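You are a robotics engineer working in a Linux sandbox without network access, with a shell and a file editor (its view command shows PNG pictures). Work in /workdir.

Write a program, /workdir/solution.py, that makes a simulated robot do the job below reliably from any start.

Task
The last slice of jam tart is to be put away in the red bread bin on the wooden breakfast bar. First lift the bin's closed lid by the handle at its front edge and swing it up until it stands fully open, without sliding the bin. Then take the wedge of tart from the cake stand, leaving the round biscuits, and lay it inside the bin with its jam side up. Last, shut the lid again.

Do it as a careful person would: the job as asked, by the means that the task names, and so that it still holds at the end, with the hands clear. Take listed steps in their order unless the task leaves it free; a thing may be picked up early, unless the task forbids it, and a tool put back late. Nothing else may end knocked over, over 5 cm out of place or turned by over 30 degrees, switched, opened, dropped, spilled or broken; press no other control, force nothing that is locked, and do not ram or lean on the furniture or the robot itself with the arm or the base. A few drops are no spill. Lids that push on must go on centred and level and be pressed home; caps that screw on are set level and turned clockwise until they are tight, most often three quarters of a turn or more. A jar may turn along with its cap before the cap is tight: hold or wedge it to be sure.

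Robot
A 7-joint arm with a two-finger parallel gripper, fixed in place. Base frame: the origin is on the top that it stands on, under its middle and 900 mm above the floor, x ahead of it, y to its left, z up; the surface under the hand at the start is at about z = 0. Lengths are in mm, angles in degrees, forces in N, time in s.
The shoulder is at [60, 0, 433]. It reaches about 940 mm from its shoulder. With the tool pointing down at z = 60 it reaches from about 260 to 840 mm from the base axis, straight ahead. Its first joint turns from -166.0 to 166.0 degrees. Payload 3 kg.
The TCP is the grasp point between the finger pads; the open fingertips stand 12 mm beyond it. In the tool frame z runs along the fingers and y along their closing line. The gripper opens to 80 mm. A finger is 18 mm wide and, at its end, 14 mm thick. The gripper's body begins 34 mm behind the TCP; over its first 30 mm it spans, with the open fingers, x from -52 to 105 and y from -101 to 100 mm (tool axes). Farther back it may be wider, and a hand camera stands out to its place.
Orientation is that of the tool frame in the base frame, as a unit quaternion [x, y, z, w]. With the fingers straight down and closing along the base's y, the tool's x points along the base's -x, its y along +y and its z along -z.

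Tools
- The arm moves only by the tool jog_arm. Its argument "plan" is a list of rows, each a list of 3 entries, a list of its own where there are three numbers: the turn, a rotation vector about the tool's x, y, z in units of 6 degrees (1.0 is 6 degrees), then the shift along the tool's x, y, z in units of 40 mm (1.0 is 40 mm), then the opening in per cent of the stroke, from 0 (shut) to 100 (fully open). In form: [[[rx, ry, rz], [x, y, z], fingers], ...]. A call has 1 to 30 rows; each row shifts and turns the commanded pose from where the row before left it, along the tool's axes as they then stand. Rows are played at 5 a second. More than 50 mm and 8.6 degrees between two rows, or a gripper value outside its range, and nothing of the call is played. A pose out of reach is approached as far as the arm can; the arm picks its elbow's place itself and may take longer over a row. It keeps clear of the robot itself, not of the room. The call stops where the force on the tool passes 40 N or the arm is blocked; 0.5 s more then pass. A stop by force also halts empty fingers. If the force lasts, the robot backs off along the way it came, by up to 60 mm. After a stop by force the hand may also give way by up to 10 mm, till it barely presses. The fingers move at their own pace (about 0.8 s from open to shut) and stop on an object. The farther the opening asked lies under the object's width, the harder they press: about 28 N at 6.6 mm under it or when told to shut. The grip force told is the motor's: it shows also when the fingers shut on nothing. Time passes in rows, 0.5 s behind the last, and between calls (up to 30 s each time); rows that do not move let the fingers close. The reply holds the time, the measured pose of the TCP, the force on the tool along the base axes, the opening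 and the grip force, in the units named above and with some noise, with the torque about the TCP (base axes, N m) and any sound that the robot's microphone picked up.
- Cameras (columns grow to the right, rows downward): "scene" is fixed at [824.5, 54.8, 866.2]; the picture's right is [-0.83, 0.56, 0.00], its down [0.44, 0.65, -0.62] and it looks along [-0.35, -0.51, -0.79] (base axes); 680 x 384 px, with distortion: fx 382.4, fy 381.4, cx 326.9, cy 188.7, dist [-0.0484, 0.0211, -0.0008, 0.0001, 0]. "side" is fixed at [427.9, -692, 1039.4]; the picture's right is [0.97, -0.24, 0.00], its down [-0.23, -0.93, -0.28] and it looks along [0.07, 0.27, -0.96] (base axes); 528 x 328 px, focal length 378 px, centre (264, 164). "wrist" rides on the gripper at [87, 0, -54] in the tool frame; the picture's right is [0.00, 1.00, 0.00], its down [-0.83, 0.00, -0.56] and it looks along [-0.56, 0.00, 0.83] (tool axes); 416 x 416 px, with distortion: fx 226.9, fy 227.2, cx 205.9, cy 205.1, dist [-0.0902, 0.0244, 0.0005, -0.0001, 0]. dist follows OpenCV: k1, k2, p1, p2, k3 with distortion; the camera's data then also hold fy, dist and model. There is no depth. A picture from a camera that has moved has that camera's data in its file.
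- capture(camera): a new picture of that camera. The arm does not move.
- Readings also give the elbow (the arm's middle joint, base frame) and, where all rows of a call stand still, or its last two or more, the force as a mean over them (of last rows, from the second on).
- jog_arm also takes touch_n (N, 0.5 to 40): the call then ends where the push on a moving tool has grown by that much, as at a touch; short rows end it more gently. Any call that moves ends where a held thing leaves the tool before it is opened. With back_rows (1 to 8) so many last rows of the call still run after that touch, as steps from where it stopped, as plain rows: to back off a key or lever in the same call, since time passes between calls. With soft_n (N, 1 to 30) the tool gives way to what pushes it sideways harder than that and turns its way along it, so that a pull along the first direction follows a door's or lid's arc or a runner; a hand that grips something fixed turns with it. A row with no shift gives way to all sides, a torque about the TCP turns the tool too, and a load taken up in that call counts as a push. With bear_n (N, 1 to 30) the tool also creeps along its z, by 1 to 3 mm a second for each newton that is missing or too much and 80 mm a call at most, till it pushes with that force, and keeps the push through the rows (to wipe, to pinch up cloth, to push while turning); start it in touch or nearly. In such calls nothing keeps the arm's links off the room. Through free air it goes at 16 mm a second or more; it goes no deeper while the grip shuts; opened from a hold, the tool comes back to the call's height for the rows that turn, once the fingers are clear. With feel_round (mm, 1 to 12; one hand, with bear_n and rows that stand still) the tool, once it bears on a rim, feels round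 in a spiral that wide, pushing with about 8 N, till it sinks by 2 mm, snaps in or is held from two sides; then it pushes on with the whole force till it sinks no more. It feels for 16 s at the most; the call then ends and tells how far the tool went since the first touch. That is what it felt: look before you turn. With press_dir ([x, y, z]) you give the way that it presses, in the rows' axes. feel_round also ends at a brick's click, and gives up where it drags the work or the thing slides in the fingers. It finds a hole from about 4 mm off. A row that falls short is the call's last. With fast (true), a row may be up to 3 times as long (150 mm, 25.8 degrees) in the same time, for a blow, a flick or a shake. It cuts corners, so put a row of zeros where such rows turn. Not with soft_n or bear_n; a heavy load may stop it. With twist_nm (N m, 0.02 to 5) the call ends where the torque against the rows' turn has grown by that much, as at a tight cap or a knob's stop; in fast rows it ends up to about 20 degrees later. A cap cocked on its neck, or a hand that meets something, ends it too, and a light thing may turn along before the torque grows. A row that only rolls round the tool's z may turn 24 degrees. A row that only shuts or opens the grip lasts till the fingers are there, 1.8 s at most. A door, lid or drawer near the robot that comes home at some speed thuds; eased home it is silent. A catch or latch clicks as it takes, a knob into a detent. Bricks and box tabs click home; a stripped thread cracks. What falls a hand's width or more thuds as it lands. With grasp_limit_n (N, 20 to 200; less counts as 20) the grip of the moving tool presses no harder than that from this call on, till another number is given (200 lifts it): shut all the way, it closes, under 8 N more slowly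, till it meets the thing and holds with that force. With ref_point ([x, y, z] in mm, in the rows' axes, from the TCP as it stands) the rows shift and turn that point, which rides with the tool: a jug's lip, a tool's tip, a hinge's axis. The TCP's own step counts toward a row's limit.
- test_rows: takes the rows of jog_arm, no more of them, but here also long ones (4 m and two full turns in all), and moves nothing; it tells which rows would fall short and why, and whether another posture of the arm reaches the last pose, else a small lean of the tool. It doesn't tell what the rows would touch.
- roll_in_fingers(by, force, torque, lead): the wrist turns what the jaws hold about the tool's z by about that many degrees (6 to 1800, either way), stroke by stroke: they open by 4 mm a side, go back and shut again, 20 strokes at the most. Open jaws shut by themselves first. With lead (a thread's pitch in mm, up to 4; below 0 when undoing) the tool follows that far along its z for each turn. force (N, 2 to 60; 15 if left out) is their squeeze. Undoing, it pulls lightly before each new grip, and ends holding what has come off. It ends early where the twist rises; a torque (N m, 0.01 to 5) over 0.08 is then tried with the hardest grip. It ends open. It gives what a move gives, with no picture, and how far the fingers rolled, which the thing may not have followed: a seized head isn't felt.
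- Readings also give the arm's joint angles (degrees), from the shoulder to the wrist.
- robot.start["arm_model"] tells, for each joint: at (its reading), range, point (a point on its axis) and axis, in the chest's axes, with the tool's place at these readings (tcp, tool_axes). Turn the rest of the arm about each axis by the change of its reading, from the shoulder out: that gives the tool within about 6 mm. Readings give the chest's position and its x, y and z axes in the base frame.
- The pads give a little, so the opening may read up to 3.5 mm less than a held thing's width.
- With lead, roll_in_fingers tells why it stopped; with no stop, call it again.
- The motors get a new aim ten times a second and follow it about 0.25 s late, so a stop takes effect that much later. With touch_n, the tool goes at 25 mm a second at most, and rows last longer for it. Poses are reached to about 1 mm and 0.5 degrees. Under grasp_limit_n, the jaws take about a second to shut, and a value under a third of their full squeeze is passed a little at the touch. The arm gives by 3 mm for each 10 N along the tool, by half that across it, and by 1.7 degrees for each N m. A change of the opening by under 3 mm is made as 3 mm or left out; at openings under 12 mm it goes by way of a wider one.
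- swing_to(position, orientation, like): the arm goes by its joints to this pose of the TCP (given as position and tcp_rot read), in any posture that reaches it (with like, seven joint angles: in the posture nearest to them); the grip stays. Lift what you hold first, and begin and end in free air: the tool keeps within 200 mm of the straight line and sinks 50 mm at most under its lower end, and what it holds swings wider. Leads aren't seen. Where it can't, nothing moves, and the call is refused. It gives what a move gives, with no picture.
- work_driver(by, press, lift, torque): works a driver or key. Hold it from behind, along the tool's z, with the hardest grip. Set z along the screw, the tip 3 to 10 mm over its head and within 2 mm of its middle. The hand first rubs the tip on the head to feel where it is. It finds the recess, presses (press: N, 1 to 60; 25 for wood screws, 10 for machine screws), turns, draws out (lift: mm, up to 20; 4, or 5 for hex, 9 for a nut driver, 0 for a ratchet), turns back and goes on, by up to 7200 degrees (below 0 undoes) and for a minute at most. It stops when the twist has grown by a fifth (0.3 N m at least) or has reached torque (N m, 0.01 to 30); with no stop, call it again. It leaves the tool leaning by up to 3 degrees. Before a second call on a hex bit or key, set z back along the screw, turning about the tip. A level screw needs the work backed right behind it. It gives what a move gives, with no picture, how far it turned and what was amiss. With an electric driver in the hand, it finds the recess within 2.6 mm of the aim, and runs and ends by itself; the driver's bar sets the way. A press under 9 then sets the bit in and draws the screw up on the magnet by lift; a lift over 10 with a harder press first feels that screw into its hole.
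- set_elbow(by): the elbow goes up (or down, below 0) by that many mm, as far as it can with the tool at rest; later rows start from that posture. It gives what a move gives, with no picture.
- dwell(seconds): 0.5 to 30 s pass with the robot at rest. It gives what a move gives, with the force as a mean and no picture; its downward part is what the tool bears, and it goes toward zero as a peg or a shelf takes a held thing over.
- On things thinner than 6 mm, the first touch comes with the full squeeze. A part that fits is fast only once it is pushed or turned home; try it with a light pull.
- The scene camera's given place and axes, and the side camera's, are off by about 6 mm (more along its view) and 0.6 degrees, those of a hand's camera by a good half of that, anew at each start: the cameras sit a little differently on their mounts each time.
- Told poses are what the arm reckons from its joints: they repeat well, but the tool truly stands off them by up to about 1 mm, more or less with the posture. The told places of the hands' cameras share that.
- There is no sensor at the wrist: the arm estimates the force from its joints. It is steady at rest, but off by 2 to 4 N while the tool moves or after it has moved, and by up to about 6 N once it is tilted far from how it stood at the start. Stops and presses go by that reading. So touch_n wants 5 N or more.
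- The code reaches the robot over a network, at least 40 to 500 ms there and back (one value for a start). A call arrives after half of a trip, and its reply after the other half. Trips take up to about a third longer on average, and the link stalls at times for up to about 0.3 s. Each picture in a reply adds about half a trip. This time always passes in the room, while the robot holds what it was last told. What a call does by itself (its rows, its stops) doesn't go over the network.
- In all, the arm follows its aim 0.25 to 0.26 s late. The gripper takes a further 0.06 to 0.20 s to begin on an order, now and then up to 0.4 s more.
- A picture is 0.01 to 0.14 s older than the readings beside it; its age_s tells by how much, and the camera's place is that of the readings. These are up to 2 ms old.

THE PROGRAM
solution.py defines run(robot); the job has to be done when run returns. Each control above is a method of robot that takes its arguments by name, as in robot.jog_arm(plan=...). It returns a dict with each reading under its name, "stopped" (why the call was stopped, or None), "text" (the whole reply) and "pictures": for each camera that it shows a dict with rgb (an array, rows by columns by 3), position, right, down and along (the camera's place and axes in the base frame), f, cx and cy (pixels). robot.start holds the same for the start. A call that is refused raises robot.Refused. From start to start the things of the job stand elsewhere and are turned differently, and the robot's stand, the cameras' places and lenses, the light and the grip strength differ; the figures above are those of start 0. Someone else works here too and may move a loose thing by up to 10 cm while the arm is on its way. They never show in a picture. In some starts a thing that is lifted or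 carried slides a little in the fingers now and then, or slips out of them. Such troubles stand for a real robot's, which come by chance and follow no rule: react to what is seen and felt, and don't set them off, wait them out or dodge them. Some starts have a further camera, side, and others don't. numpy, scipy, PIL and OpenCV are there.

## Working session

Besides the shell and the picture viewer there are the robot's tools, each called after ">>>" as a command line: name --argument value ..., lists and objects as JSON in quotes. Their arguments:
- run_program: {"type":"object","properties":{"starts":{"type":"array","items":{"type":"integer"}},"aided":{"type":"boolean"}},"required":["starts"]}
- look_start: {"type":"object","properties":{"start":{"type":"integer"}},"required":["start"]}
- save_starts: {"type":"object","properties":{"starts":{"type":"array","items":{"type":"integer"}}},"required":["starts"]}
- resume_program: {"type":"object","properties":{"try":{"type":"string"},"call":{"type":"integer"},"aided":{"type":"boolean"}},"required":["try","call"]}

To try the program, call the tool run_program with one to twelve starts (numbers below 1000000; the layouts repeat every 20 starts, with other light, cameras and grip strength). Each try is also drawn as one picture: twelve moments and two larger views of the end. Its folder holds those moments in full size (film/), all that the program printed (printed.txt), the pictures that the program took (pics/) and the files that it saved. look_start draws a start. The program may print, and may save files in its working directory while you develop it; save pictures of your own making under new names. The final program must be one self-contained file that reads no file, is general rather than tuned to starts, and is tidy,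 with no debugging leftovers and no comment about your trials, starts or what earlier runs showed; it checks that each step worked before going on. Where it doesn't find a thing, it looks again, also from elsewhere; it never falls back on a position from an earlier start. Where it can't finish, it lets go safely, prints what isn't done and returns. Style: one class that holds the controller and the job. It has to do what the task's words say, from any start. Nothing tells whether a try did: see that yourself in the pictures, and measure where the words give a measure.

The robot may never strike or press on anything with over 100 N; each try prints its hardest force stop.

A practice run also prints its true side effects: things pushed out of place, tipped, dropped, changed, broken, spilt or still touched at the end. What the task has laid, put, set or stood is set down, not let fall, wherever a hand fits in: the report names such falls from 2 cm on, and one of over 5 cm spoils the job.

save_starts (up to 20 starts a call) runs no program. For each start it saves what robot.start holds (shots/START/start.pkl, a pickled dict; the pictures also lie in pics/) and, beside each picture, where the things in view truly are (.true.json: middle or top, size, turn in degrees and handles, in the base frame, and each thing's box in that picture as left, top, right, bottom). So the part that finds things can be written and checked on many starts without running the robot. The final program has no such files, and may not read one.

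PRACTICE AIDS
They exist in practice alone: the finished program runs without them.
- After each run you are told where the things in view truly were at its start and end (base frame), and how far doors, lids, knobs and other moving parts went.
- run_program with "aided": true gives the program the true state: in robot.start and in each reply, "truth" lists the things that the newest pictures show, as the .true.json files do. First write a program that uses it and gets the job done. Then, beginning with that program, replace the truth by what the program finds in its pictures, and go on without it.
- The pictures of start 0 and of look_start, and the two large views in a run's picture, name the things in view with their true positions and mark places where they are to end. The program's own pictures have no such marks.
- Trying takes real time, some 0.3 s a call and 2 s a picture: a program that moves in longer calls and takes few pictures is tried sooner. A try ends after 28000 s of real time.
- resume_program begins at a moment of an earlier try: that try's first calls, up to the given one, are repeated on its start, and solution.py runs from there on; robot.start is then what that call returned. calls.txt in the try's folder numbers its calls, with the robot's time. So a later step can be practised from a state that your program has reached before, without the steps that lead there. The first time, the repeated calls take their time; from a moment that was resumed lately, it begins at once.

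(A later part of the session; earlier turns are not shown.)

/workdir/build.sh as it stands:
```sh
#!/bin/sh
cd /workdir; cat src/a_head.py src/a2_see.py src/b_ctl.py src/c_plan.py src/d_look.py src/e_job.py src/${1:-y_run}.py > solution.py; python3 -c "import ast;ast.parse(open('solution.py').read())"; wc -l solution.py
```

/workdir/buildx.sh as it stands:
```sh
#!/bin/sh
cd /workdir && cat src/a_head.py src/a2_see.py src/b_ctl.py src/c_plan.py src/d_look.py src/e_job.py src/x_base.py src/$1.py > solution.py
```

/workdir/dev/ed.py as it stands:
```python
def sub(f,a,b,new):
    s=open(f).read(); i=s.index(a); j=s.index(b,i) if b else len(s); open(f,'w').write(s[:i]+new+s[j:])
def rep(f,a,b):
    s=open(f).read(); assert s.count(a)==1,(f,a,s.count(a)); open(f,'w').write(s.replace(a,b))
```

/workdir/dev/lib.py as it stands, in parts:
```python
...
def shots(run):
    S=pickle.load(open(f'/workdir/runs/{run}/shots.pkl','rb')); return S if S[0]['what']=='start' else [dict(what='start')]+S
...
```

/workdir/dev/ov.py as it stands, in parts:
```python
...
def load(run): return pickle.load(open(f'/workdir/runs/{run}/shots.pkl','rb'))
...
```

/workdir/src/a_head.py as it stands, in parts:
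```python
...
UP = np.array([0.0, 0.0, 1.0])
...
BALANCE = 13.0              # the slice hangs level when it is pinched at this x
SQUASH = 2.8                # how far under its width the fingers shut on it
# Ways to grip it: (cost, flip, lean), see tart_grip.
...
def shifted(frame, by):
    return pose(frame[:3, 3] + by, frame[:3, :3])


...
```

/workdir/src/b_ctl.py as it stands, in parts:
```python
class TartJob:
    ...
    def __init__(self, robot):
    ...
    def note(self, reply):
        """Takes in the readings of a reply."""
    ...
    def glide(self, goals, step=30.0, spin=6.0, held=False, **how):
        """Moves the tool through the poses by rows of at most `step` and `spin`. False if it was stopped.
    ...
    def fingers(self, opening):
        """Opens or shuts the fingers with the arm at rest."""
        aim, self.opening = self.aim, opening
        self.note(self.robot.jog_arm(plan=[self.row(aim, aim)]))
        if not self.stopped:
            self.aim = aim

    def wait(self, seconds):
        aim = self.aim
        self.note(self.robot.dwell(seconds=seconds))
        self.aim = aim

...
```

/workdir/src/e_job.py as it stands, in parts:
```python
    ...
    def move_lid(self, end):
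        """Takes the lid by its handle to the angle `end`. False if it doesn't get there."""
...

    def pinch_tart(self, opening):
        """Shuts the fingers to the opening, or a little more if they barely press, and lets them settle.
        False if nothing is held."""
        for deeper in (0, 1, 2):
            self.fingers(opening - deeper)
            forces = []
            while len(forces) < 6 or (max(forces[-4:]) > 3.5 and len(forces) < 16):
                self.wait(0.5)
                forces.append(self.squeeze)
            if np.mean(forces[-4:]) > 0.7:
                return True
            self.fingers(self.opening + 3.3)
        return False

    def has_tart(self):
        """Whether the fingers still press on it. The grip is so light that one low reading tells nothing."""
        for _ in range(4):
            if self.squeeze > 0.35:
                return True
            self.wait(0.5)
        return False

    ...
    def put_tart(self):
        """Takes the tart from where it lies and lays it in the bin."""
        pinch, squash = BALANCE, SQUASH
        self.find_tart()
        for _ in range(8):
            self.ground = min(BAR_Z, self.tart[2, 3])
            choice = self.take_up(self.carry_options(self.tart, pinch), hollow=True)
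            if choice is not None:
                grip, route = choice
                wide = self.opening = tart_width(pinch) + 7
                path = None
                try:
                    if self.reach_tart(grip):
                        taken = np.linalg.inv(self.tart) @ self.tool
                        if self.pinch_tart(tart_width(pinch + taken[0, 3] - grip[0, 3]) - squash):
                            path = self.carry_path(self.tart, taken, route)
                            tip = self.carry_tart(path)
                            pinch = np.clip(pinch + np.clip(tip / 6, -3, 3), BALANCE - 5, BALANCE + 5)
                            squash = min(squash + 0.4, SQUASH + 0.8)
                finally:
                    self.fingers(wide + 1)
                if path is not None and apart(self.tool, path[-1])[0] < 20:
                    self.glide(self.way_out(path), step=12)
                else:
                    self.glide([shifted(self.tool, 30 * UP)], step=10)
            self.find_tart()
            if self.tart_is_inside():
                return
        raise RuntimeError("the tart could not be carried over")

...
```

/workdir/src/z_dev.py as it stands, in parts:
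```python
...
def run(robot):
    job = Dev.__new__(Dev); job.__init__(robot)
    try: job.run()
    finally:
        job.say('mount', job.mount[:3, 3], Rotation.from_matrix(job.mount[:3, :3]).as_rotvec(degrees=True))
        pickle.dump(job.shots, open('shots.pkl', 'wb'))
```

```bash
cd /workdir; for d in $(ls -d runs/* | tail -2); do echo $d; cat $d/log.txt; done
```

```text
runs/027_start26
1.2 d 41.3 41.2/0.7! 41.2/0.4 41.2/0.9 41.2/0.9 41.2/0.6
1.2 s 40.9 44.1/0.1 > 39.9/2.1! 39.9/1.4 39.9/1.7 39.9/1.9 39.9/1.7
1.2 d 41.4 39.9/2.0 39.9/2.2 39.9/1.2 39.9/1.6 39.9/1.3
1.2 s 41.1 44.1/0.1 > 41.2/0.5! 41.2/0.5 41.2/0.8 41.2/1.5 41.2/0.7
1.2 d 41.2 41.2/0.0 41.2/0.2 41.4/0.0 41.4/0.6 41.4/0.8
1.2 s 41.3 44.1/0.0 > 39.7/1.9! 39.7/1.9 39.7/1.8 39.7/1.1 39.7/1.5
1.2 d 41.3 39.7/2.8 42.4/0.0 42.4/0.1 42.4/0.0 42.4/0.1
1.2 s 41.0 44.3/0.1 > 39.5/2.1 39.5/1.4 39.5/1.5 39.5/1.5 39.5/1.6
2.0 d 40.4 39.3/2.3! 39.3/1.6 39.3/1.5 39.3/1.4 39.3/1.7
2.0 s 40.4 43.3/0.1 > 39.3/1.7! 39.3/1.9 39.3/2.2 39.3/1.4 39.3/1.5
2.0 d 40.5 40.3/0.6! 40.5/1.3 40.3/1.0 40.3/1.6 40.3/1.1
2.0 s 40.5 43.5/0.0 > 39.5/2.0! 39.5/1.4 39.5/1.4 39.5/1.4 39.5/1.6
2.0 d 40.5 39.5/2.2! 39.3/1.6 39.5/1.2 39.3/1.8 39.3/1.6
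2.0 s 40.5 43.3/0.0 > 40.5/1.3! 40.5/1.5 40.5/0.8 40.5/0.7 40.5/1.6
2.0 d 40.5 39.7/2.1! 39.7/1.5 39.7/1.9 39.7/1.9 39.7/1.4
2.0 s 40.6 43.7/0.1 > 39.7/1.9! 39.7/1.2 39.7/1.3 39.7/1.4 39.7/1.6
2.8 d 39.8 39.3/1.9! 39.3/1.8 39.3/2.0 39.3/1.9 39.3/1.9
2.8 s 39.5 42.2/0.1 > 39.7/1.8! 39.7/1.7 39.7/1.5 39.7/1.0 39.7/1.6
2.8 d 39.6 39.1/1.4! 39.1/1.5 39.1/1.5 39.1/2.1 39.1/1.9
2.8 s 39.6 43.0/0.1 > 39.1/1.8! 39.1/2.1 39.1/1.3 39.1/1.7 39.1/1.8
2.8 d 39.6 39.3/1.1! 39.3/2.0 39.3/1.8 39.3/1.7 39.3/1.8
2.8 s 39.7 43.3/0.0 > 33.4/13.5! 40.1/0.0 39.9/0.1 39.9/1.0 39.9/0.7
2.8 d 39.9 38.2/2.1 41.2/0.0 41.2/0.0 41.2/0.0 41.2/0.0
2.8 s 39.4 43.0/0.0 > 39.3/1.0 39.3/0.6 39.3/0.8 39.3/0.5 39.3/0.2
runs/027_start46
1.2 d 41.0 41.2/1.2 41.0/0.8 41.0/0.3 41.0/0.3 41.0/0.5
1.2 s 41.5 45.2/0.1 > 41.4/1.2! 41.4/1.1 41.2/0.8 41.4/1.1 41.4/1.3
1.2 d 41.4 41.6/0.8 41.8/1.2 41.8/0.7 41.6/1.1 41.8/0.8
1.2 s 41.2 44.6/0.1 > 40.0/3.1 39.4/0.8 39.4/1.3 39.4/0.7 39.4/0.9
1.2 d 41.4 41.8/0.7 41.8/1.0 41.8/0.9 41.8/1.1 41.8/1.1
1.2 s 41.1 44.6/0.0 > 41.0/0.7! 40.9/1.1 41.0/0.7 40.9/1.1 40.9/0.6
1.2 d 41.1 41.0/0.9 41.0/0.6 41.0/0.3 41.0/0.5 41.0/0.6
1.2 s 41.3 44.3/0.0 > 41.4/1.1 41.4/0.9 41.4/0.3 41.4/0.4 41.4/1.0
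2.0 d 40.9 40.3/1.6! 40.9/0.8 40.9/0.7 40.9/0.5 40.9/0.6
2.0 s 40.4 43.9/0.1 > 40.1/1.1! 40.1/1.0 40.1/0.7 40.1/1.4 40.1/1.0
2.0 d 40.6 40.3/1.2! 40.3/1.2 40.5/1.0 40.5/1.1 40.3/1.1
2.0 s 40.5 43.6/0.1 > 40.7/0.5! 40.7/1.3 40.9/1.4 40.9/1.1 40.9/0.9
2.0 d 40.2 40.0/0.5! 40.0/1.5 40.0/1.1 40.0/1.6 40.0/0.6
2.0 s 40.1 43.0/0.1 > 40.3/1.6! 40.3/1.0 40.3/1.0 40.3/1.3 40.3/0.8
2.0 d 40.5 40.7/1.3 40.5/0.5! 40.7/0.9 40.7/1.0 40.5/1.3
2.0 s 40.5 43.6/0.2 > 40.9/0.8 40.9/0.9 40.9/0.8 40.9/0.6 40.9/0.4
2.8 d 39.6 39.2/2.3 38.9/1.5! 38.9/1.4 38.9/1.3 38.9/1.6
2.8 s 39.6 42.8/0.0 > 38.9/1.7! 38.9/1.2 38.9/1.4 38.9/1.6 38.9/1.3
2.8 d 39.6 38.5/1.9! 38.5/1.6 38.5/1.4 38.5/1.2 38.5/1.8
2.8 s 39.6 42.5/0.1 > 39.8/0.9 39.8/0.7! 39.8/1.4 39.8/1.2 39.8/1.0
2.8 d 39.6 37.3/3.2! 39.8/0.8 39.8/1.1 39.8/0.6 39.8/1.3
2.8 s 39.6 42.7/0.1 > 39.1/1.4! 39.1/1.7 39.1/1.2 39.1/2.2 39.1/1.3
2.8 d 39.7 39.1/1.1! 39.1/1.3 39.1/0.9 39.1/1.1 39.1/1.5
2.8 s 39.7 43.0/0.0 > 38.9/1.4! 38.7/1.7 38.7/2.0 38.7/1.7 38.7/1.4
```

```bash
cd /workdir; python3 - <<'E'
exec(open('dev/ed.py').read())
rep('src/a_head.py','SQUASH = 2.8 ','SQUASH = 2.0 ')
sub('src/e_job.py','    def pinch_tart','    def has_tart','''    def pinch_tart(self, opening):
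        """Shuts the fingers to the opening, or a little more if they touch nothing, and lets them settle.
        False if nothing is held."""
        for deeper in (0, 1, 2, 3):
            self.fingers(opening - deeper)
            forces = []
            while len(forces) < 4 or (max(forces[-4:]) > 3 and len(forces) < 16):
                self.wait(0.5)
                forces.append(self.squeeze)
            self.opening = self.gap - 0.3       # any other opening could set the jaws moving again
            if np.mean(forces[-4:]) > 0.3:
                return True
            self.fingers(self.opening + 4)
        return False

''')
rep('src/e_job.py','min(squash + 0.4, SQUASH + 0.8)','min(squash + 0.2, SQUASH + 0.6)')
E
cat > src/z_res.py <<'E'

def resumed(robot, folder, cls=None):
    """dev only: a job that goes on from a moment of an earlier try"""
    import re
    cls = cls or Dev
    S = pickle.load(open(f'/workdir/runs/{folder}/shots.pkl', 'rb'))
    st = pickle.load(open('/workdir/shots/%d/start.pkl' % (int(folder.split('start')[1]) % 20), 'rb'))
    now = robot.start
    class R:
        start = st
    job = cls.__new__(cls); job.__init__(R); job.robot = robot
    s = [s for s in S if s['by'] == 'reach_tart'][-1]
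    job.camera, job.mount, job.bin, job.stand, job.tart, job.lid = s['camera'], s['mount'], s['bin'], s['stand'], s['tart'], s['lid']
    job.pad_views = [0] * 9
    job.note(robot.dwell(seconds=0.5)); job.opening = job.gap - 0.3
    return job
E
cat > src/r1.py <<'E'
def run(robot):
    job = resumed(robot, '020_start7')
    job.fingers(50); job.glide([shifted(job.tool, 40 * UP)])
    try: job.put_tart(); job.move_lid(0.0)
    finally: pickle.dump(job.shots, open('shots.pkl', 'wb'))
E
cat > buildr.sh <<'E'
#!/bin/sh
cd /workdir && cat src/a_head.py src/a2_see.py src/b_ctl.py src/c_plan.py src/d_look.py src/e_job.py src/z_dev.py src/z_res.py src/$1.py > solution.py
E
chmod +x buildr.sh; ./buildr.sh r1; tail -3 runs/026_start7/calls.txt
```

```text
69 89.9 s capture
70 91.2 s jog_arm
71 91.3 s capture
```

>>> resume_program --try "026_start7" --call 71 --aided true

```text
start 7: the program ran to its end; ended at 172 s after 54 calls; force stops 0; side effects: none; picture: runs/028_start7/film.png
truly, at the start (base frame, mm): bread bin lid middle [363.0, 678.0, 136.0], turned to -0.0 degrees (shut 0.0, open 78.0); jam tart slice middle [666.0, 330.0, 109.0], turned -34.0 degrees; bread bin middle [411.0, 724.0, 113.0], turned -46.0 degrees; calculator key 7 middle [369.0, 160.0, 16.0], slid to -0.0 (shut 0.0, open 3.0); calculator key 8 middle [388.0, 145.0, 16.0], slid to -0.0 (shut 0.0, open 3.0); calculator key 9 middle [407.0, 130.0, 16.0], slid to -0.0 (shut 0.0, open 3.0); calculator key 4 middle [354.0, 140.0, 16.0], slid to -0.0 (shut 0.0, open 3.0); calculator key 5 middle [373.0, 126.0, 16.0], slid to -0.0 (shut 0.0, open 3.0); calculator divide key middle [426.0, 115.0, 16.0], slid to -0.0 (shut 0.0, open 3.0); calculator key 6 middle [392.0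, 111.0, 16.0], slid to -0.0 (shut 0.0, open 3.0); calculator key 1 middle [339.0, 121.0, 16.0], slid to -0.0 (shut 0.0, open 3.0); calculator middle [389.0, 127.0, 7.0], turned -38.0 degrees; calculator times key middle [410.0, 96.0, 16.0], slid to -0.0 (shut 0.0, open 3.0); calculator key 2 middle [358.0, 106.0, 16.0], slid to -0.0 (shut 0.0, open 3.0); calculator key 3 middle [376.0, 92.0, 16.0], slid to -0.0 (shut 0.0, open 3.0); dipped biscuit middle [648.0, 423.0, 106.0], turned -66.0 degrees
truly, at the end (base frame, mm): bread bin lid middle [363.0, 677.0, 136.0], turned to -0.0 degrees (shut 0.0, open 78.0); jam tart slice middle [381.0, 695.0, 39.0], turned -133.0 degrees; bread bin top [418.0, 730.0, 30.0], turned -46.0 degrees; bread bin middle [411.0, 724.0, 113.0], turned -46.0 degrees; walnut middle [134.0, 232.0, 21.0], turned 49.0 degrees; walnut middle [90.0, 223.0, 21.0], turned 174.0 degrees; nutcracker lever middle [-115.0, 394.0, 180.0], turned to 0.1 degrees (shut 0.0, open 55.0); walnut middle [110.0, 201.0, 21.0], turned -43.0 degrees; nut dish middle [104.0, 206.0, 14.0], turned -46.0 degrees; dipped biscuit middle [648.0, 423.0, 106.0], turned -66.0 degrees; lever nutcracker middle [-94.0, 363.0, 39.0], turned 34.0 degrees; walnut middle [127.0, 173.0, 20.0], turned -46.0 degrees; calculator key 7 middle [369.0, 160.0, 16.0], slid to -0.0 (shut 0.0, open 3.0); walnut middle [85.0, 176.0, 19.0], turned -151.0 degrees
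truly, parts that move: bread bin lid turns from 0 (shut) to 78 (open) degrees: -0 at the start, -0 to 78 on the way, -0 at the end; calculator key 7 slides from 0 (shut) to 3 (open) mm: -0 at the start, -0 to -0 on the way, -0 at the end; calculator key 8 slides from 0 (shut) to 3 (open) mm: -0 at the start, -0 to -0 on the way, -0 at the end; calculator key 9 slides from 0 (shut) to 3 (open) mm: -0 at the start, -0 to -0 on the way, -0 at the end; calculator key 4 slides from 0 (shut) to 3 (open) mm: -0 at the start, -0 to -0 on the way, -0 at the end; calculator key 5 slides from 0 (shut) to 3 (open) mm: -0 at the start, -0 to -0 on the way, -0 at the end; calculator divide key slides from 0 (shut) to 3 (open) mm: -0 at the start, -0 to -0 on the way, -0 at the end; calculator key 6 slides from 0 (shut) to 3 (open) mm: -0 at the start, -0 to -0 on the way, -0 at the end
```

```bash
cd /workdir; d=$(ls -d runs/* | tail -1); cat $d/printed.txt | tail -5; cut -c1-200 $d/log.txt | grep -v ' lid ' | head -30
```

```text
99 #0 tart True sh 0.66 d [ 1.6 -0.8  0.  -1.6] err [ 1.3 -0.4  0.  -1.6]
102 grip -1.0 -12 [-98.  85. 245. 120.]
102 #1 tart True sh 0.56 d [-1.1  0.5  0.   1.8] err [0.2 0.1 0.  0.3]
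104 #2 tart True sh 0.72 d [-0.9 -0.2  0.  -0.8] err [-0.7 -0.   0.  -0.6]
105 #3 tart True sh 0.72 d [-0.5 -0.4  0.   0.5] err [-1.2 -0.5  0.  -0. ]
108 reach True 0.89
114 pinch True W 40.7 asked 38.7 hand [ 4.4 -0.5 14.6] [40.7] 39.3/2.2 39.0/2.0 39.0/1.3 39.0/1.4 39.0/1.3
116 #5 held 0 0.1 39.0/1.2 tilt 0 slid [-1.2 -0.1  0.5  0.9]
122 #6 held 0 0.1 39.0/1.8 tilt 0 slid [-0.9 -0.3 -0.6 -0. ]
126 #7 held 0 0.1 39.0/1.6 tilt 0 slid [-0.5  0.2  0.2  0.5]
130 #8 held 0 0.0 39.0/1.6 tilt 0 slid [-0.3 -0.6 -0.4  0.5]
140 #9 tart True sh 0.63 d [-2.8 -1.2  0.  -1.4] err [-1.7 -1.8  0.  -1. ]
145 hold (1, 49, 48, 0, 0)
167    stop: stopped in row 14: the force on the tool changed b F [ 2.2 -2.6  2.2]
168    stop: stopped in row 2: the force on the tool changed by F [ 1.8 -3.9  2. ]
```

```bash
cd /workdir; ./build.sh z_dev
```

```text
1321 solution.py
```

>>> run_program --starts '[13,14,15,17,19,3,28,32,36,25]' --aided true

```text
start 13: the program ran to its end; ended at 199 s after 138 calls; force stops 0; side effects: none; picture: runs/029_start13/film.png
truly, at the start (base frame, mm): bread bin lid middle [278.0, -295.0, 136.0], turned to -0.0 degrees (shut 0.0, open 78.0); jam tart slice middle [226.0, -711.0, 109.0], turned -78.0 degrees; bread bin middle [345.0, -301.0, 113.0], turned -95.0 degrees; grater presser middle [-228.0, -697.0, 196.0], turned to -0.0 degrees (shut 0.0, open 120.0); calculator key 7 middle [-62.0, -476.0, 16.0], slid to -0.0 (shut 0.0, open 3.0); calculator key 8 middle [-59.0, -499.0, 16.0], slid to -0.0 (shut 0.0, open 3.0); calculator key 4 middle [-86.0, -479.0, 16.0], slid to -0.0 (shut 0.0, open 3.0); calculator key 5 middle [-83.0, -503.0, 16.0], slid to -0.0 (shut 0.0, open 3.0); calculator key 9 middle [-56.0,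 -523.0, 16.0], slid to -0.0 (shut 0.0, open 3.0); calculator key 1 middle [-111.0, -482.0, 16.0], slid to -0.0 (shut 0.0, open 3.0); calculator key 6 middle [-80.0, -526.0, 16.0], slid to -0.0 (shut 0.0, open 3.0); calculator key 2 middle [-107.0, -506.0, 16.0], slid to -0.0 (shut 0.0, open 3.0); calculator divide key middle [-53.0, -547.0, 16.0], slid to -0.0 (shut 0.0, open 3.0); calculator key 3 middle [-104.0, -530.0, 16.0], slid to -0.0 (shut 0.0, open 3.0); calculator clear key middle [-135.0, -485.0, 16.0], slid to -0.0 (shut 0.0, open 3.0); grater crank middle [-222.0, -681.0, 121.0], turned to -0.0 degrees (shut 0.0, open 360.0)
truly, at the end (base frame, mm): bread bin lid middle [278.0, -295.0, 136.0], turned to -0.0 degrees (shut 0.0, open 78.0); jam tart slice middle [303.0, -298.0, 39.0], turned -3.0 degrees; bread bin middle [345.0, -301.0, 113.0], turned -95.0 degrees
truly, parts that move: bread bin lid turns from 0 (shut) to 78 (open) degrees: -0 at the start, -0 to 78 on the way, -0 at the end; grater presser turns from 0 (shut) to 120 (open) degrees: -0 at the start, -0 to -0 on the way, -0 at the end; calculator key 7 slides from 0 (shut) to 3 (open) mm: -0 at the start, -0 to -0 on the way, -0 at the end; calculator key 8 slides from 0 (shut) to 3 (open) mm: -0 at the start, -0 to -0 on the way, -0 at the end; calculator key 4 slides from 0 (shut) to 3 (open) mm: -0 at the start, -0 to -0 on the way, -0 at the end; calculator key 5 slides from 0 (shut) to 3 (open) mm: -0 at the start, -0 to -0 on the way, -0 at the end; calculator key 9 slides from 0 (shut) to 3 (open) mm: -0 at the start, -0 to -0 on the way, -0 at the end; calculator key 1 slides from 0 (shut) to 3 (open) mm: -0 at the start, -0 to -0 on the way, -0 at the end
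Done: the tart lies in the bin and the lid is shut.

start 14: the program ran to its end; ended at 171 s after 113 calls; force stops 0; side effects: none; picture: runs/029_start14/film.png
truly, at the start (base frame, mm): bread bin lid middle [481.0, 529.0, 136.0], turned to -0.0 degrees (shut 0.0, open 78.0); jam tart slice middle [768.0, 245.0, 109.0], turned -30.0 degrees; bread bin middle [531.0, 572.0, 113.0], turned -49.0 degrees; grater presser middle [407.0, -98.0, 196.0], turned to -0.0 degrees (shut 0.0, open 120.0); grater crank middle [399.0, -83.0, 121.0], turned to -0.0 degrees (shut 0.0, open 360.0); calculator divide key middle [411.0, 133.0, 16.0], slid to -0.0 (shut 0.0, open 3.0); calculator times key middle [397.0, 113.0, 16.0], slid to -0.0 (shut 0.0, open 3.0); hard cheese piece middle [573.0, 50.0, 25.0], turned -30.0 degrees; calculator minus key middle [384.0, 92.0, 16.0], slid to -0.0 (shut 0.0, open 3.0); calculator key 9 middle [391.0, 146.0, 16.0], slid to -0.0 (shut 0.0, open 3.0); calculator key 6 middle [378.0, 126.0, 16.0], slid to -0.0 (shut 0.0, open 3.0); calculator plus key middle [370.0, 72.0, 16.0], slid to -0.0 (shut 0.0, open 3.0); calculator key 3 middle [364.0, 106.0, 16.0], slid to -0.0 (shut 0.0, open 3.0); calculator key 8 middle [371.0, 160.0, 16.0], slid to -0.0 (shut 0.0, open 3.0); calculator key 5 middle [358.0, 139.0, 16.0], slid to -0.0 (shut 0.0, open 3.0); calculator equals key middle [350.0, 85.0, 16.0], slid to -0.0 (shut 0.0, open 3.0)
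truly, at the end (base frame, mm): bread bin lid middle [481.0, 529.0, 136.0], turned to -0.0 degrees (shut 0.0, open 78.0); jam tart slice middle [501.0, 541.0, 39.0], turned 42.0 degrees; bread bin middle [531.0, 572.0, 113.0], turned -49.0 degrees
truly, parts that move: bread bin lid turns from 0 (shut) to 78 (open) degrees: -0 at the start, -0 to 78 on the way, -0 at the end; grater presser turns from 0 (shut) to 120 (open) degrees: -0 at the start, -0 to -0 on the way, -0 at the end; grater crank turns from 0 (shut) to 360 (open) degrees: -0 at the start, -0 to -0 on the way, -0 at the end; calculator divide key slides from 0 (shut) to 3 (open) mm: -0 at the start, -0 to -0 on the way, -0 at the end; calculator times key slides from 0 (shut) to 3 (open) mm: -0 at the start, -0 to -0 on the way, -0 at the end; calculator minus key slides from 0 (shut) to 3 (open) mm: -0 at the start, -0 to -0 on the way, -0 at the end; calculator key 9 slides from 0 (shut) to 3 (open) mm: -0 at the start, -0 to -0 on the way, -0 at the end; calculator key 6 slides from 0 (shut) to 3 (open) mm: -0 at the start, -0 to -0 on the way, -0 at the end
Done: the tart lies in the bin and the lid is shut.

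start 15: the program ran to its end; ended at 139 s after 83 calls; force stops 0; side effects: none; picture: runs/029_start15/film.png
truly, at the start (base frame, mm): bread bin lid middle [385.0, 621.0, 136.0], turned to -0.0 degrees (shut 0.0, open 78.0); jam tart slice middle [681.0, 292.0, 109.0], turned -36.0 degrees; bread bin middle [433.0, 667.0, 113.0], turned -46.0 degrees; grater presser middle [393.0, -129.0, 196.0], turned to -0.0 degrees (shut 0.0, open 120.0); grater crank middle [386.0, -113.0, 121.0], turned to -0.0 degrees (shut 0.0, open 360.0)
truly, at the end (base frame, mm): bread bin lid middle [385.0, 621.0, 136.0], turned to -0.0 degrees (shut 0.0, open 78.0); jam tart slice middle [401.0, 635.0, 39.0], turned -133.0 degrees; bread bin middle [433.0, 667.0, 113.0], turned -46.0 degrees
truly, parts that move: bread bin lid turns from 0 (shut) to 78 (open) degrees: -0 at the start, -0 to 78 on the way, -0 at the end; grater presser turns from 0 (shut) to 120 (open) degrees: -0 at the start, -0 to -0 on the way, -0 at the end; grater crank turns from 0 (shut) to 360 (open) degrees: -0 at the start, -0 to -0 on the way, -0 at the end; nutcracker lever turns from 0 (shut) to 55 (open) degrees: 0.1 at the start, 0.1 to 0.1 on the way, 0.1 at the end; calculator key 7 slides from 0 (shut) to 3 (open) mm: -0 at the start, -0 to -0 on the way, -0 at the end; calculator key 4 slides from 0 (shut) to 3 (open) mm: -0 at the start, -0 to -0 on the way, -0 at the end; calculator key 8 slides from 0 (shut) to 3 (open) mm: -0 at the start, -0 to -0 on the way, -0 at the end; calculator key 1 slides from 0 (shut) to 3 (open) mm: -0 at the start, -0 to -0 on the way, -0 at the end
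Done: the tart lies in the bin and the lid is shut.

start 17: the program ran to its end; ended at 129 s after 87 calls; force stops 0; side effects: none; picture: runs/029_start17/film.png
truly, at the start (base frame, mm): bread bin lid middle [424.0, 647.0, 136.0], turned to -0.0 degrees (shut 0.0, open 78.0); jam tart slice middle [754.0, 325.0, 109.0], turned -29.0 degrees; bread bin middle [468.0, 697.0, 113.0], turned -41.0 degrees; nutcracker lever middle [-170.0, 390.0, 180.0], turned to 0.1 degrees (shut 0.0, open 55.0)
truly, at the end (base frame, mm): bread bin lid middle [424.0, 647.0, 136.0], turned to -0.0 degrees (shut 0.0, open 78.0); jam tart slice middle [442.0, 664.0, 39.0], turned 52.0 degrees; bread bin middle [468.0, 697.0, 113.0], turned -41.0 degrees
truly, parts that move: bread bin lid turns from 0 (shut) to 78 (open) degrees: -0 at the start, -0 to 78 on the way, -0 at the end; nutcracker lever turns from 0 (shut) to 55 (open) degrees: 0.1 at the start, 0.1 to 0.1 on the way, 0.1 at the end; calculator key 7 slides from 0 (shut) to 3 (open) mm: -0 at the start, -0 to -0 on the way, -0 at the end; calculator key 8 slides from 0 (shut) to 3 (open) mm: -0 at the start, -0 to -0 on the way, -0 at the end; calculator key 4 slides from 0 (shut) to 3 (open) mm: -0 at the start, -0 to -0 on the way, -0 at the end; calculator key 9 slides from 0 (shut) to 3 (open) mm: -0 at the start, -0 to -0 on the way, -0 at the end; calculator key 5 slides from 0 (shut) to 3 (open) mm: -0 at the start, -0 to -0 on the way, -0 at the end; calculator key 1 slides from 0 (shut) to 3 (open) mm: -0 at the start, -0 to -0 on the way, -0 at the end
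Done: the tart lies in the bin and the lid is shut.

start 19: the program ran to its end; ended at 149 s after 85 calls; force stops 0; side effects: none; picture: runs/029_start19/film.png
truly, at the start (base frame, mm): bread bin lid middle [277.0, -325.0, 136.0], turned to -0.0 degrees (shut 0.0, open 78.0); jam tart slice middle [259.0, -713.0, 109.0], turned -74.0 degrees; bread bin middle [343.0, -320.0, 113.0], turned -86.0 degrees; grater presser middle [-203.0, -738.0, 196.0], turned to -0.0 degrees (shut 0.0, open 120.0); calculator key 7 middle [-57.0, -504.0, 16.0], slid to -0.0 (shut 0.0, open 3.0); calculator key 4 middle [-80.0, -509.0, 16.0], slid to -0.0 (shut 0.0, open 3.0); calculator key 1 middle [-104.0, -514.0, 16.0], slid to -0.0 (shut 0.0, open 3.0); calculator clear key middle [-128.0, -520.0, 16.0], slid to -0.0 (shut 0.0, open 3.0); calculator key 8 middle [-51.0, -527.0, 16.0], slid to -0.0 (shut 0.0, open 3.0); calculator key 5 middle [-75.0, -532.0, 16.0], slid to -0.0 (shut 0.0, open 3.0); calculator key 2 middle [-99.0, -538.0, 16.0], slid to -0.0 (shut 0.0, open 3.0); calculator key 0 middle [-123.0, -543.0, 16.0], slid to -0.0 (shut 0.0, open 3.0); walnut middle [-192.0, -298.0, 21.0], turned 10.0 degrees; calculator key 9 middle [-46.0, -551.0, 16.0], slid to -0.0 (shut 0.0, open 3.0); calculator key 6 middle [-70.0, -556.0, 16.0], slid to -0.0 (shut 0.0, open 3.0); calculator key 3 middle [-94.0, -561.0, 16.0], slid to -0.0 (shut 0.0, open 3.0)
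truly, at the end (base frame, mm): bread bin lid middle [277.0, -324.0, 136.0], turned to -0.0 degrees (shut 0.0, open 78.0); bread bin middle [343.0, -319.0, 113.0], turned -86.0 degrees
truly, parts that move: bread bin lid turns from 0 (shut) to 78 (open) degrees: -0 at the start, -0 to 78 on the way, -0 at the end; grater presser turns from 0 (shut) to 120 (open) degrees: -0 at the start, -0 to -0 on the way, -0 at the end; calculator key 7 slides from 0 (shut) to 3 (open) mm: -0 at the start, -0 to -0 on the way, -0 at the end; calculator key 4 slides from 0 (shut) to 3 (open) mm: -0 at the start, -0 to -0 on the way, -0 at the end; calculator key 1 slides from 0 (shut) to 3 (open) mm: -0 at the start, -0 to -0 on the way, -0 at the end; calculator clear key slides from 0 (shut) to 3 (open) mm: -0 at the start, -0 to -0 on the way, -0 at the end; calculator key 8 slides from 0 (shut) to 3 (open) mm: -0 at the start, -0 to -0 on the way, -0 at the end; calculator key 5 slides from 0 (shut) to 3 (open) mm: -0 at the start, -0 to -0 on the way, -0 at the end
Done: the tart lies in the bin and the lid is shut.

start 3: the program ran to its end; ended at 148 s after 98 calls; force stops 0; side effects: tart slice tipped; tart slice was dropped, not set down; jam tart slice was let fall 10 cm into its place; picture: runs/029_start3/film.png
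truly, at the start (base frame, mm): bread bin lid middle [371.0, 611.0, 136.0], turned to -0.0 degrees (shut 0.0, open 78.0); jam tart slice middle [706.0, 292.0, 109.0], turned -34.0 degrees; bread bin middle [409.0, 665.0, 113.0], turned -35.0 degrees; calculator key 7 middle [370.0, 162.0, 16.0], slid to -0.0 (shut 0.0, open 3.0); calculator key 4 middle [355.0, 143.0, 16.0], slid to -0.0 (shut 0.0, open 3.0); calculator key 8 middle [389.0, 148.0, 16.0], slid to -0.0 (shut 0.0, open 3.0); walnut middle [135.0, 233.0, 21.0], turned 49.0 degrees; calculator key 1 middle [340.0, 124.0, 16.0], slid to -0.0 (shut 0.0, open 3.0); calculator key 5 middle [374.0, 128.0, 16.0], slid to -0.0 (shut 0.0, open 3.0); calculator clear key middle [325.0, 104.0, 16.0], slid to -0.0 (shut 0.0, open 3.0); calculator key 9 middle [408.0, 133.0, 16.0], slid to -0.0 (shut 0.0, open 3.0); calculator key 2 middle [359.0, 109.0, 16.0], slid to -0.0 (shut 0.0, open 3.0); calculator key 6 middle [393.0, 114.0, 16.0], slid to -0.0 (shut 0.0, open 3.0); calculator middle [390.0, 129.0, 7.0], turned -38.0 degrees; walnut middle [128.0, 174.0, 20.0], turned -46.0 degrees; calculator key 0 middle [344.0, 89.0, 16.0], slid to -0.0 (shut 0.0, open 3.0)
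truly, at the end (base frame, mm): bread bin lid middle [481.0, 767.0, 160.0], turned to 78.0 degrees (shut 0.0, open 78.0); jam tart slice middle [397.0, 412.0, 14.0], turned -65.0 degrees; bread bin top [414.0, 672.0, 30.0], turned -35.0 degrees; bread bin middle [409.0, 665.0, 113.0], turned -35.0 degrees; nutcracker lever middle [-115.0, 394.0, 180.0], turned to 0.1 degrees (shut 0.0, open 55.0); walnut middle [135.0, 233.0, 21.0], turned 49.0 degrees; lever nutcracker middle [-94.0, 363.0, 39.0], turned 34.0 degrees; walnut middle [111.0, 202.0, 21.0], turned -43.0 degrees; nut dish middle [105.0, 207.0, 14.0], turned -46.0 degrees; walnut middle [128.0, 174.0, 20.0], turned -46.0 degrees
truly, parts that move: bread bin lid turns from 0 (shut) to 78 (open) degrees: -0 at the start, -0 to 78 on the way, 78 at the end; calculator key 7 slides from 0 (shut) to 3 (open) mm: -0 at the start, -0 to -0 on the way, -0 at the end; calculator key 4 slides from 0 (shut) to 3 (open) mm: -0 at the start, -0 to -0 on the way, -0 at the end; calculator key 8 slides from 0 (shut) to 3 (open) mm: -0 at the start, -0 to -0 on the way, -0 at the end; calculator key 1 slides from 0 (shut) to 3 (open) mm: -0 at the start, -0 to -0 on the way, -0 at the end; calculator key 5 slides from 0 (shut) to 3 (open) mm: -0 at the start, -0 to -0 on the way, -0 at the end; calculator clear key slides from 0 (shut) to 3 (open) mm: -0 at the start, -0 to -0 on the way, -0 at the end; calculator key 9 slides from 0 (shut) to 3 (open) mm: -0 at the start, -0 to -0 on the way, -0 at the end
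Not done: lay the tart in the bin, shut the lid (the tart is nowhere to be seen with its jam side up).

start 28: the program ran to its end; ended at 133 s after 86 calls; force stops 0; side effects: none; picture: runs/029_start28/film.png
truly, at the start (base frame, mm): bread bin lid middle [468.0, 515.0, 136.0], turned to -0.0 degrees (shut 0.0, open 78.0); jam tart slice middle [760.0, 150.0, 109.0], turned 131.0 degrees; bread bin middle [521.0, 555.0, 113.0], turned -53.0 degrees; grater presser middle [446.0, -202.0, 196.0], turned to -0.0 degrees (shut 0.0, open 120.0); calculator key 9 middle [466.0, 42.0, 16.0], slid to -0.0 (shut 0.0, open 3.0); calculator key 8 middle [449.0, 58.0, 16.0], slid to -0.0 (shut 0.0, open 3.0); calculator divide key middle [484.0, 26.0, 16.0], slid to -0.0 (shut 0.0, open 3.0); calculator key 7 middle [431.0, 74.0, 16.0], slid to -0.0 (shut 0.0, open 3.0); calculator key 6 middle [450.0, 24.0, 16.0], slid to -0.0 (shut 0.0, open 3.0); grater crank middle [440.0, -186.0, 121.0], turned to -0.0 degrees (shut 0.0, open 360.0); calculator key 5 middle [432.0, 40.0, 16.0], slid to -0.0 (shut 0.0, open 3.0); calculator times key middle [468.0, 8.0, 16.0], slid to -0.0 (shut 0.0, open 3.0); calculator key 4 middle [414.0, 56.0, 16.0], slid to -0.0 (shut 0.0, open 3.0); calculator key 3 middle [433.0, 6.0, 16.0], slid to -0.0 (shut 0.0, open 3.0); calculator key 2 middle [416.0, 22.0, 16.0], slid to -0.0 (shut 0.0, open 3.0); calculator minus key middle [451.0, -11.0, 16.0], slid to -0.0 (shut 0.0, open 3.0)
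truly, at the end (base frame, mm): bread bin lid middle [468.0, 515.0, 136.0], turned to -0.0 degrees (shut 0.0, open 78.0); jam tart slice middle [489.0, 529.0, 39.0], turned 39.0 degrees; bread bin middle [521.0, 554.0, 113.0], turned -53.0 degrees
truly, parts that move: bread bin lid turns from 0 (shut) to 78 (open) degrees: -0 at the start, -0 to 78 on the way, -0 at the end; grater presser turns from 0 (shut) to 120 (open) degrees: -0 at the start, -0 to -0 on the way, -0 at the end; calculator key 9 slides from 0 (shut) to 3 (open) mm: -0 at the start, -0 to -0 on the way, -0 at the end; calculator key 8 slides from 0 (shut) to 3 (open) mm: -0 at the start, -0 to -0 on the way, -0 at the end; calculator divide key slides from 0 (shut) to 3 (open) mm: -0 at the start, -0 to -0 on the way, -0 at the end; calculator key 7 slides from 0 (shut) to 3 (open) mm: -0 at the start, -0 to -0 on the way, -0 at the end; calculator key 6 slides from 0 (shut) to 3 (open) mm: -0 at the start, -0 to -0 on the way, -0 at the end; grater crank turns from 0 (shut) to 360 (open) degrees: -0 at the start, -0 to -0 on the way, -0 at the end
Done: the tart lies in the bin and the lid is shut.

start 32: the program ran to its end; ended at 158 s after 111 calls; force stops 0; side effects: none; picture: runs/029_start32/film.png
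truly, at the start (base frame, mm): bread bin lid middle [722.0, -427.0, 136.0], turned to -0.0 degrees (shut 0.0, open 78.0); jam tart slice middle [366.0, -719.0, 109.0], turned -126.0 degrees; bread bin middle [767.0, -476.0, 113.0], turned -138.0 degrees; nutcracker lever middle [527.0, 198.0, 180.0], turned to 0.1 degrees (shut 0.0, open 55.0); lever nutcracker middle [495.0, 178.0, 39.0], turned -58.0 degrees; walnut middle [351.0, -3.0, 21.0], turned 82.0 degrees; walnut middle [358.0, -47.0, 21.0], turned -42.0 degrees; walnut middle [328.0, -22.0, 21.0], turned -135.0 degrees; walnut middle [304.0, 3.0, 19.0], turned 117.0 degrees; nut dish middle [333.0, -16.0, 14.0], turned -138.0 degrees; walnut middle [299.0, -38.0, 20.0], turned -138.0 degrees
truly, at the end (base frame, mm): bread bin lid middle [722.0, -427.0, 136.0], turned to -0.0 degrees (shut 0.0, open 78.0); jam tart slice middle [725.0, -433.0, 39.0], turned -75.0 degrees; bread bin middle [767.0, -476.0, 113.0], turned -138.0 degrees
truly, parts that move: bread bin lid turns from 0 (shut) to 78 (open) degrees: -0 at the start, -0 to 78 on the way, -0 at the end; nutcracker lever turns from 0 (shut) to 55 (open) degrees: 0.1 at the start, 0.1 to 0.1 on the way, 0.1 at the end; calculator key 7 slides from 0 (shut) to 3 (open) mm: -0 at the start, -0 to -0 on the way, -0 at the end; calculator key 8 slides from 0 (shut) to 3 (open) mm: -0 at the start, -0 to -0 on the way, -0 at the end; calculator key 4 slides from 0 (shut) to 3 (open) mm: -0 at the start, -0 to -0 on the way, -0 at the end; calculator key 9 slides from 0 (shut) to 3 (open) mm: -0 at the start, -0 to -0 on the way, -0 at the end; calculator key 5 slides from 0 (shut) to 3 (open) mm: -0 at the start, -0 to -0 on the way, -0 at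 the end; calculator key 1 slides from 0 (shut) to 3 (open) mm: -0 at the start, -0 to -0 on the way, -0 at the end
Done: the tart lies in the bin and the lid is shut.

start 36: the program ran to its end; ended at 140 s after 84 calls; force stops 0; side effects: none; picture: runs/029_start36/film.png
truly, at the start (base frame, mm): bread bin lid middle [313.0, -350.0, 136.0], turned to -0.0 degrees (shut 0.0, open 78.0); jam tart slice middle [250.0, -760.0, 109.0], turned -80.0 degrees; bread bin middle [379.0, -355.0, 113.0], turned -94.0 degrees
truly, at the end (base frame, mm): bread bin lid middle [313.0, -350.0, 136.0], turned to -0.0 degrees (shut 0.0, open 78.0); jam tart slice middle [337.0, -353.0, 39.0], turned -3.0 degrees; bread bin middle [379.0, -355.0, 113.0], turned -94.0 degrees
truly, parts that move: bread bin lid turns from 0 (shut) to 78 (open) degrees: -0 at the start, -0 to 78 on the way, -0 at the end; calculator key 7 slides from 0 (shut) to 3 (open) mm: -0 at the start, -0 to -0 on the way, -0 at the end; calculator key 8 slides from 0 (shut) to 3 (open) mm: -0 at the start, -0 to -0 on the way, -0 at the end; calculator key 9 slides from 0 (shut) to 3 (open) mm: -0 at the start, -0 to -0 on the way, -0 at the end; calculator key 4 slides from 0 (shut) to 3 (open) mm: -0 at the start, -0 to -0 on the way, -0 at the end; calculator key 5 slides from 0 (shut) to 3 (open) mm: -0 at the start, -0 to -0 on the way, -0 at the end; calculator divide key slides from 0 (shut) to 3 (open) mm: -0 at the start, -0 to -0 on the way, -0 at the end; calculator key 6 slides from 0 (shut) to 3 (open) mm: -0 at the start, -0 to -0 on the way, -0 at the end
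Done: the tart lies in the bin and the lid is shut.

start 25: the program ran to its end; ended at 163 s after 106 calls; force stops 0; side effects: none; picture: runs/029_start25/film.png
truly, at the start (base frame, mm): bread bin lid middle [348.0, 655.0, 136.0], turned to -0.0 degrees (shut 0.0, open 78.0); jam tart slice middle [710.0, 272.0, 109.0], turned -35.0 degrees; bread bin middle [397.0, 700.0, 113.0], turned -47.0 degrees; nutcracker lever middle [-61.0, 347.0, 180.0], turned to 0.1 degrees (shut 0.0, open 55.0)
truly, at the end (base frame, mm): bread bin lid middle [348.0, 655.0, 136.0], turned to -0.0 degrees (shut 0.0, open 78.0); jam tart slice middle [365.0, 673.0, 39.0], turned -135.0 degrees; bread bin middle [397.0, 700.0, 113.0], turned -47.0 degrees
truly, parts that move: bread bin lid turns from 0 (shut) to 78 (open) degrees: -0 at the start, -0 to 78 on the way, -0 at the end; nutcracker lever turns from 0 (shut) to 55 (open) degrees: 0.1 at the start, 0.1 to 0.1 on the way, 0.1 at the end; calculator divide key slides from 0 (shut) to 3 (open) mm: -0 at the start, -0 to -0 on the way, -0 at the end; calculator key 9 slides from 0 (shut) to 3 (open) mm: -0 at the start, -0 to -0 on the way, -0 at the end; calculator key 8 slides from 0 (shut) to 3 (open) mm: -0 at the start, -0 to -0 on the way, -0 at the end; calculator key 7 slides from 0 (shut) to 3 (open) mm: -0 at the start, -0 to -0 on the way, -0 at the end; calculator times key slides from 0 (shut) to 3 (open) mm: -0 at the start, -0 to -0 on the way, -0 at the end; calculator key 6 slides from 0 (shut) to 3 (open) mm: -0 at the start, -0 to -0 on the way, -0 at the end
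Done: the tart lies in the bin and the lid is shut.
```

```bash
cd /workdir; python3 dev/summ.py 029 | cut -c1-200
```

```text
== 029_start3 Not done: lay the tart in the bin, shut the lid (the tart is nowhere to be seen with its jam side up
  maxF 4.7 bin# 4 ['[ 3.6 -0.4  0.   0.3]'] hold (1, 54, 56, 12, 0) grip -1.0 -12 [-89.  85. 245. 120.]
   64 pinch True W 40.4 asked 39.9 hand [ 4.5  0.2 15.3] [40.4] 40.2/1.3 40.2/1.5 40.2/1.0 40.2/0.6 40.2/1.2
   81 LOST at [355.5 489.6  89.8]
   86 LOST at [355.5 489.6  89.8]
   91 #14 tart False
   98 #15 tart False
   106 #16 tart False
   109 #17 tart False
   112 #18 tart False
   118 #19 tart False
   120 #20 tart False
   127 #21 tart False
   134 #22 tart False
   137 #23 tart False
   141 #24 tart False
== 029_start13 
  maxF 9.0 bin# 8 ['[ 1.5 -0.7  0.   0.5]'] hold (-1, 49, 48, 12, 25) grip 1.0 12 [ 76.  85. 245. 120.] hold (-1, 49, 48, 12, 25)
   44 #7 tart False
   48 #8 tart False
   50 #9 tart False
   54 #10 tart False
   59 #11 tart False
   82 pinch True W 40.3 asked 40.0 hand [ 1.8 -0.5 14.8] [40.3] 40.3/0.8 40.3/1.4 40.3/1.2 40.3/0.9 40.3/0.8
   110 #21 tart False
   114 #22 tart False
   119 #23 tart False
   121 #24 tart False
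   125 #25 tart False
   129 #26 tart False
   133 #27 tart False
   140 #28 tart False
   147 #29 tart False
   151 #30 tart False
   155 #31 tart False
== 029_start14 
  maxF 7.7 bin# 8 ['[ 2.9 -0.5  0.  -1.2]'] hold (1, 54, 56, 12, 0) grip -1.0 -12 [-107.   85.  245.  120.] grip 1.0 12 [ 74.  85. 245. 120.] hold (1, 54, 56, 0, 0)
   64 pinch True W 40.9 asked 40.2 hand [ 4.3  0.4 14.6] [40.9] 40.5/1.3 40.5/0.9 40.5/1.1 40.5/0.7 40.5/1.3
   66 #12 held -16 25.9 40.5/0.6 tilt 0 slid [-1.4  0.5 -1.8  1. ]
   94 pinch True W 38.8 asked 38.6 hand [ 2.8 -0.3 15.5] [38.8] 38.5/7.3 39.4/0.8 38.9/1.6 38.9/1.1 38.9/1.5
   107 #20 held 0 0.2 38.9/1.5 tilt 0 slid [3.3 1.2 0.1 1.8]
   111 #21 held 0 0.1 38.9/1.2 tilt 0 slid [ 3.6  1.1 -0.1  1.6]
   121 #22 tart False
   124 #23 tart False
   128 #24 tart True sh 0.53 d [ 0.  -1.1  0.   2.2] err [ 2.2 -0.1  0.   3.8]
== 029_start15 
  maxF 7.6 bin# 8 ['[ 2.   0.2  0.  -1.3]'] hold (1, 54, 56, 12, 0) grip -1.0 -12 [-98.  85. 245. 120.] hold (1, 49, 48, 0, 0)
   0 swing False [-44.7 -45.7  -8.7  36.9   3.3  19.2 -24.4] None
   0 swing False [-16.  -46.5 -38.7  37.2   8.5  18.3 -27.8] None
   66 pinch True W 40.7 asked 40.5 hand [ 5.4  0.5 15.1] [40.7] 34.9/10.8 40.8/1.0 40.8/1.1 40.8/1.4 40.8/0.9
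   68 #12 held -8 9.4 40.8/0.7 tilt 6 slid [-0.4 -1.4  6.6 -0.7]
   74 #13 held -8 9.2 40.8/1.0 tilt 7 slid [-2.8 -0.5  6.8 -0.2]
   78 #14 held -8 9.4 40.8/0.5 tilt 7 slid [-2.8 -1.3  6.5 -0.9]
   83 #15 held -8 9.5 40.8/0.9 tilt 8 slid [-3.1 -1.4  8.2 -0.4]
== 029_start17 
  maxF 7.6 bin# 8 ['[0.7 1.3 0.  0.3]'] hold (1, 54, 56, 12, 0) grip 1.0 12 [ 81.  85. 245. 120.] hold (1, 54, 56, 0, 0)
   65 pinch True W 40.6 asked 39.6 hand [ 3.1 -0.6 15.9] [40.6] 39.9/1.8 39.9/1.5 39.9/1.7 39.9/1.4 39.9/1.4
== 029_start19 
  maxF 7.8 bin# 8 ['[ 2.7 -0.7  0.   0.6]'] hold (-1, 49, 56, 0, 0) grip 1.0 12 [ 80.  85. 245. 120.] hold (-1, 54, 56, 0, 0)
   73 pinch True W 40.5 asked 39.3 hand [ 2.9 -0.2 14.9] [40.5] 39.8/1.4 39.6/1.4 39.6/1.7 39.6/1.8 39.6/1.7
== 029_start25 
  maxF 6.9 bin# 8 ['[-0.1 -0.3  0.   0.5]'] hold (1, 49, 48, 0, 0) grip -1.0 -12 [-99.  85. 245. 120.] grip -1.0 -12 [-99.  85. 245. 120.] hold (1, 54, 48, 0, 0)
   64 pinch True W 41.0 asked 41.1 hand [ 5.7 -1.  15.3] [41.0] 41.6/2.0 41.4/0.5 41.4/1.5 41.4/0.8 41.4/0.9
   66 #12 held -8 13.2 41.4/0.5 tilt 6 slid [-2.   0.2  7.4 -0.3]
   75 #13 tart True sh 0.78 d [ 3.6 -1.1  0.  -0.1] err [ 0.3 -0.7  0.  -0.3]
   92 pinch True W 39.4 asked 39.3 hand [ 3.9 -0.6 15.3] [39.4] 40.0/2.5 39.6/0.9 39.6/1.2 39.6/1.6 39.6/0.5
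== 029_start28 
  maxF 6.3 bin# 8 ['[ 0.7  1.3  0.  -0.2]'] hold (1, 54, 56, 12, 0) grip 1.0 12 [-91.  85. 245. 120.] hold (1, 54, 56, 0, 0)
   62 pinch True W 40.7 asked 40.4 hand [ 2.2  0.3 15.6] [40.7] 41.1/1.4 40.7/0.8 40.7/0.9 40.7/1.2 40.7/0.9
   90 #16 tart True sh 0.5 d [ 9.1 -1.7  0.  -5.5] err [ 8.1 -2.8  0.  -4.5]
== 029_start32 
  maxF 4.8 bin# 8 ['[-1.9 -0.4  0.   0.4]'] hold (1, 49, 48, 12, 0) grip 1.0 12 [ 51. 105. 245. 120.] grip 1.0 12 [ 51. 105. 245. 120.] hold (1, 49, 48, 0, 0)
   64 pinch True W 40.6 asked 40.4 hand [ 6.2 -0.5 15. ] [40.6] 41.4/1.7 40.9/0.0 35.4/0.8 40.7/1.5 40.7/0.9
   67 #12 held -8 13.2 40.7/1.4 tilt 11 slid [ 3.7 -0.7 13.3  0.7]
   75 #13 tart True sh 0.84 d [-4.8  1.7  0.  -0.9] err [-2.6  1.1  0.  -0.2]
   90 pinch True W 39.8 asked 39.5 hand [ 3.3 -0.3 15. ] [39.8] 40.0/1.7 39.8/0.6 39.8/0.8 39.8/0.9 39.8/1.0
   93 #18 held -8 9.2 39.8/0.6 tilt 11 slid [ 1.7 -1.3 14.5  1.1]
   99 #19 held -16 18.2 39.8/0.9 tilt 11 slid [ 2.  -0.9 14.7  0.4]
   103 #20 held -8 9.1 39.8/0.7 tilt 11 slid [ 2.1 -0.8 14.9  0.7]
   107 #21 held -8 9.1 39.8/1.4 tilt 11 slid [ 1.6 -0.8 14.   0.6]
   117 #22 tart True sh 0.57 d [ 3.2 -0.5  0.  -4. ] err [ 1.7 -1.6  0.  -3.4]
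== 029_start36 
  maxF 5.6 bin# 8 ['[ 0.2  1.1  0.  -0.5]'] hold (-1, 49, 48, 0, 0) grip 1.0 12 [ 78.  85. 245. 120.] hold (-1, 49, 48, 0, 0)
   68 pinch True W 40.1 asked 40.2 hand [ 2.9 -0.3 15.4] [40.1] 40.7/1.5 40.5/1.3 40.5/1.1 40.5/1.1 40.5/0.7
   98 #16 tart True sh 0.57 d [-1.1 -0.2  0.  -3.2] err [ 0.5 -1.8  0.  -2.7]
```

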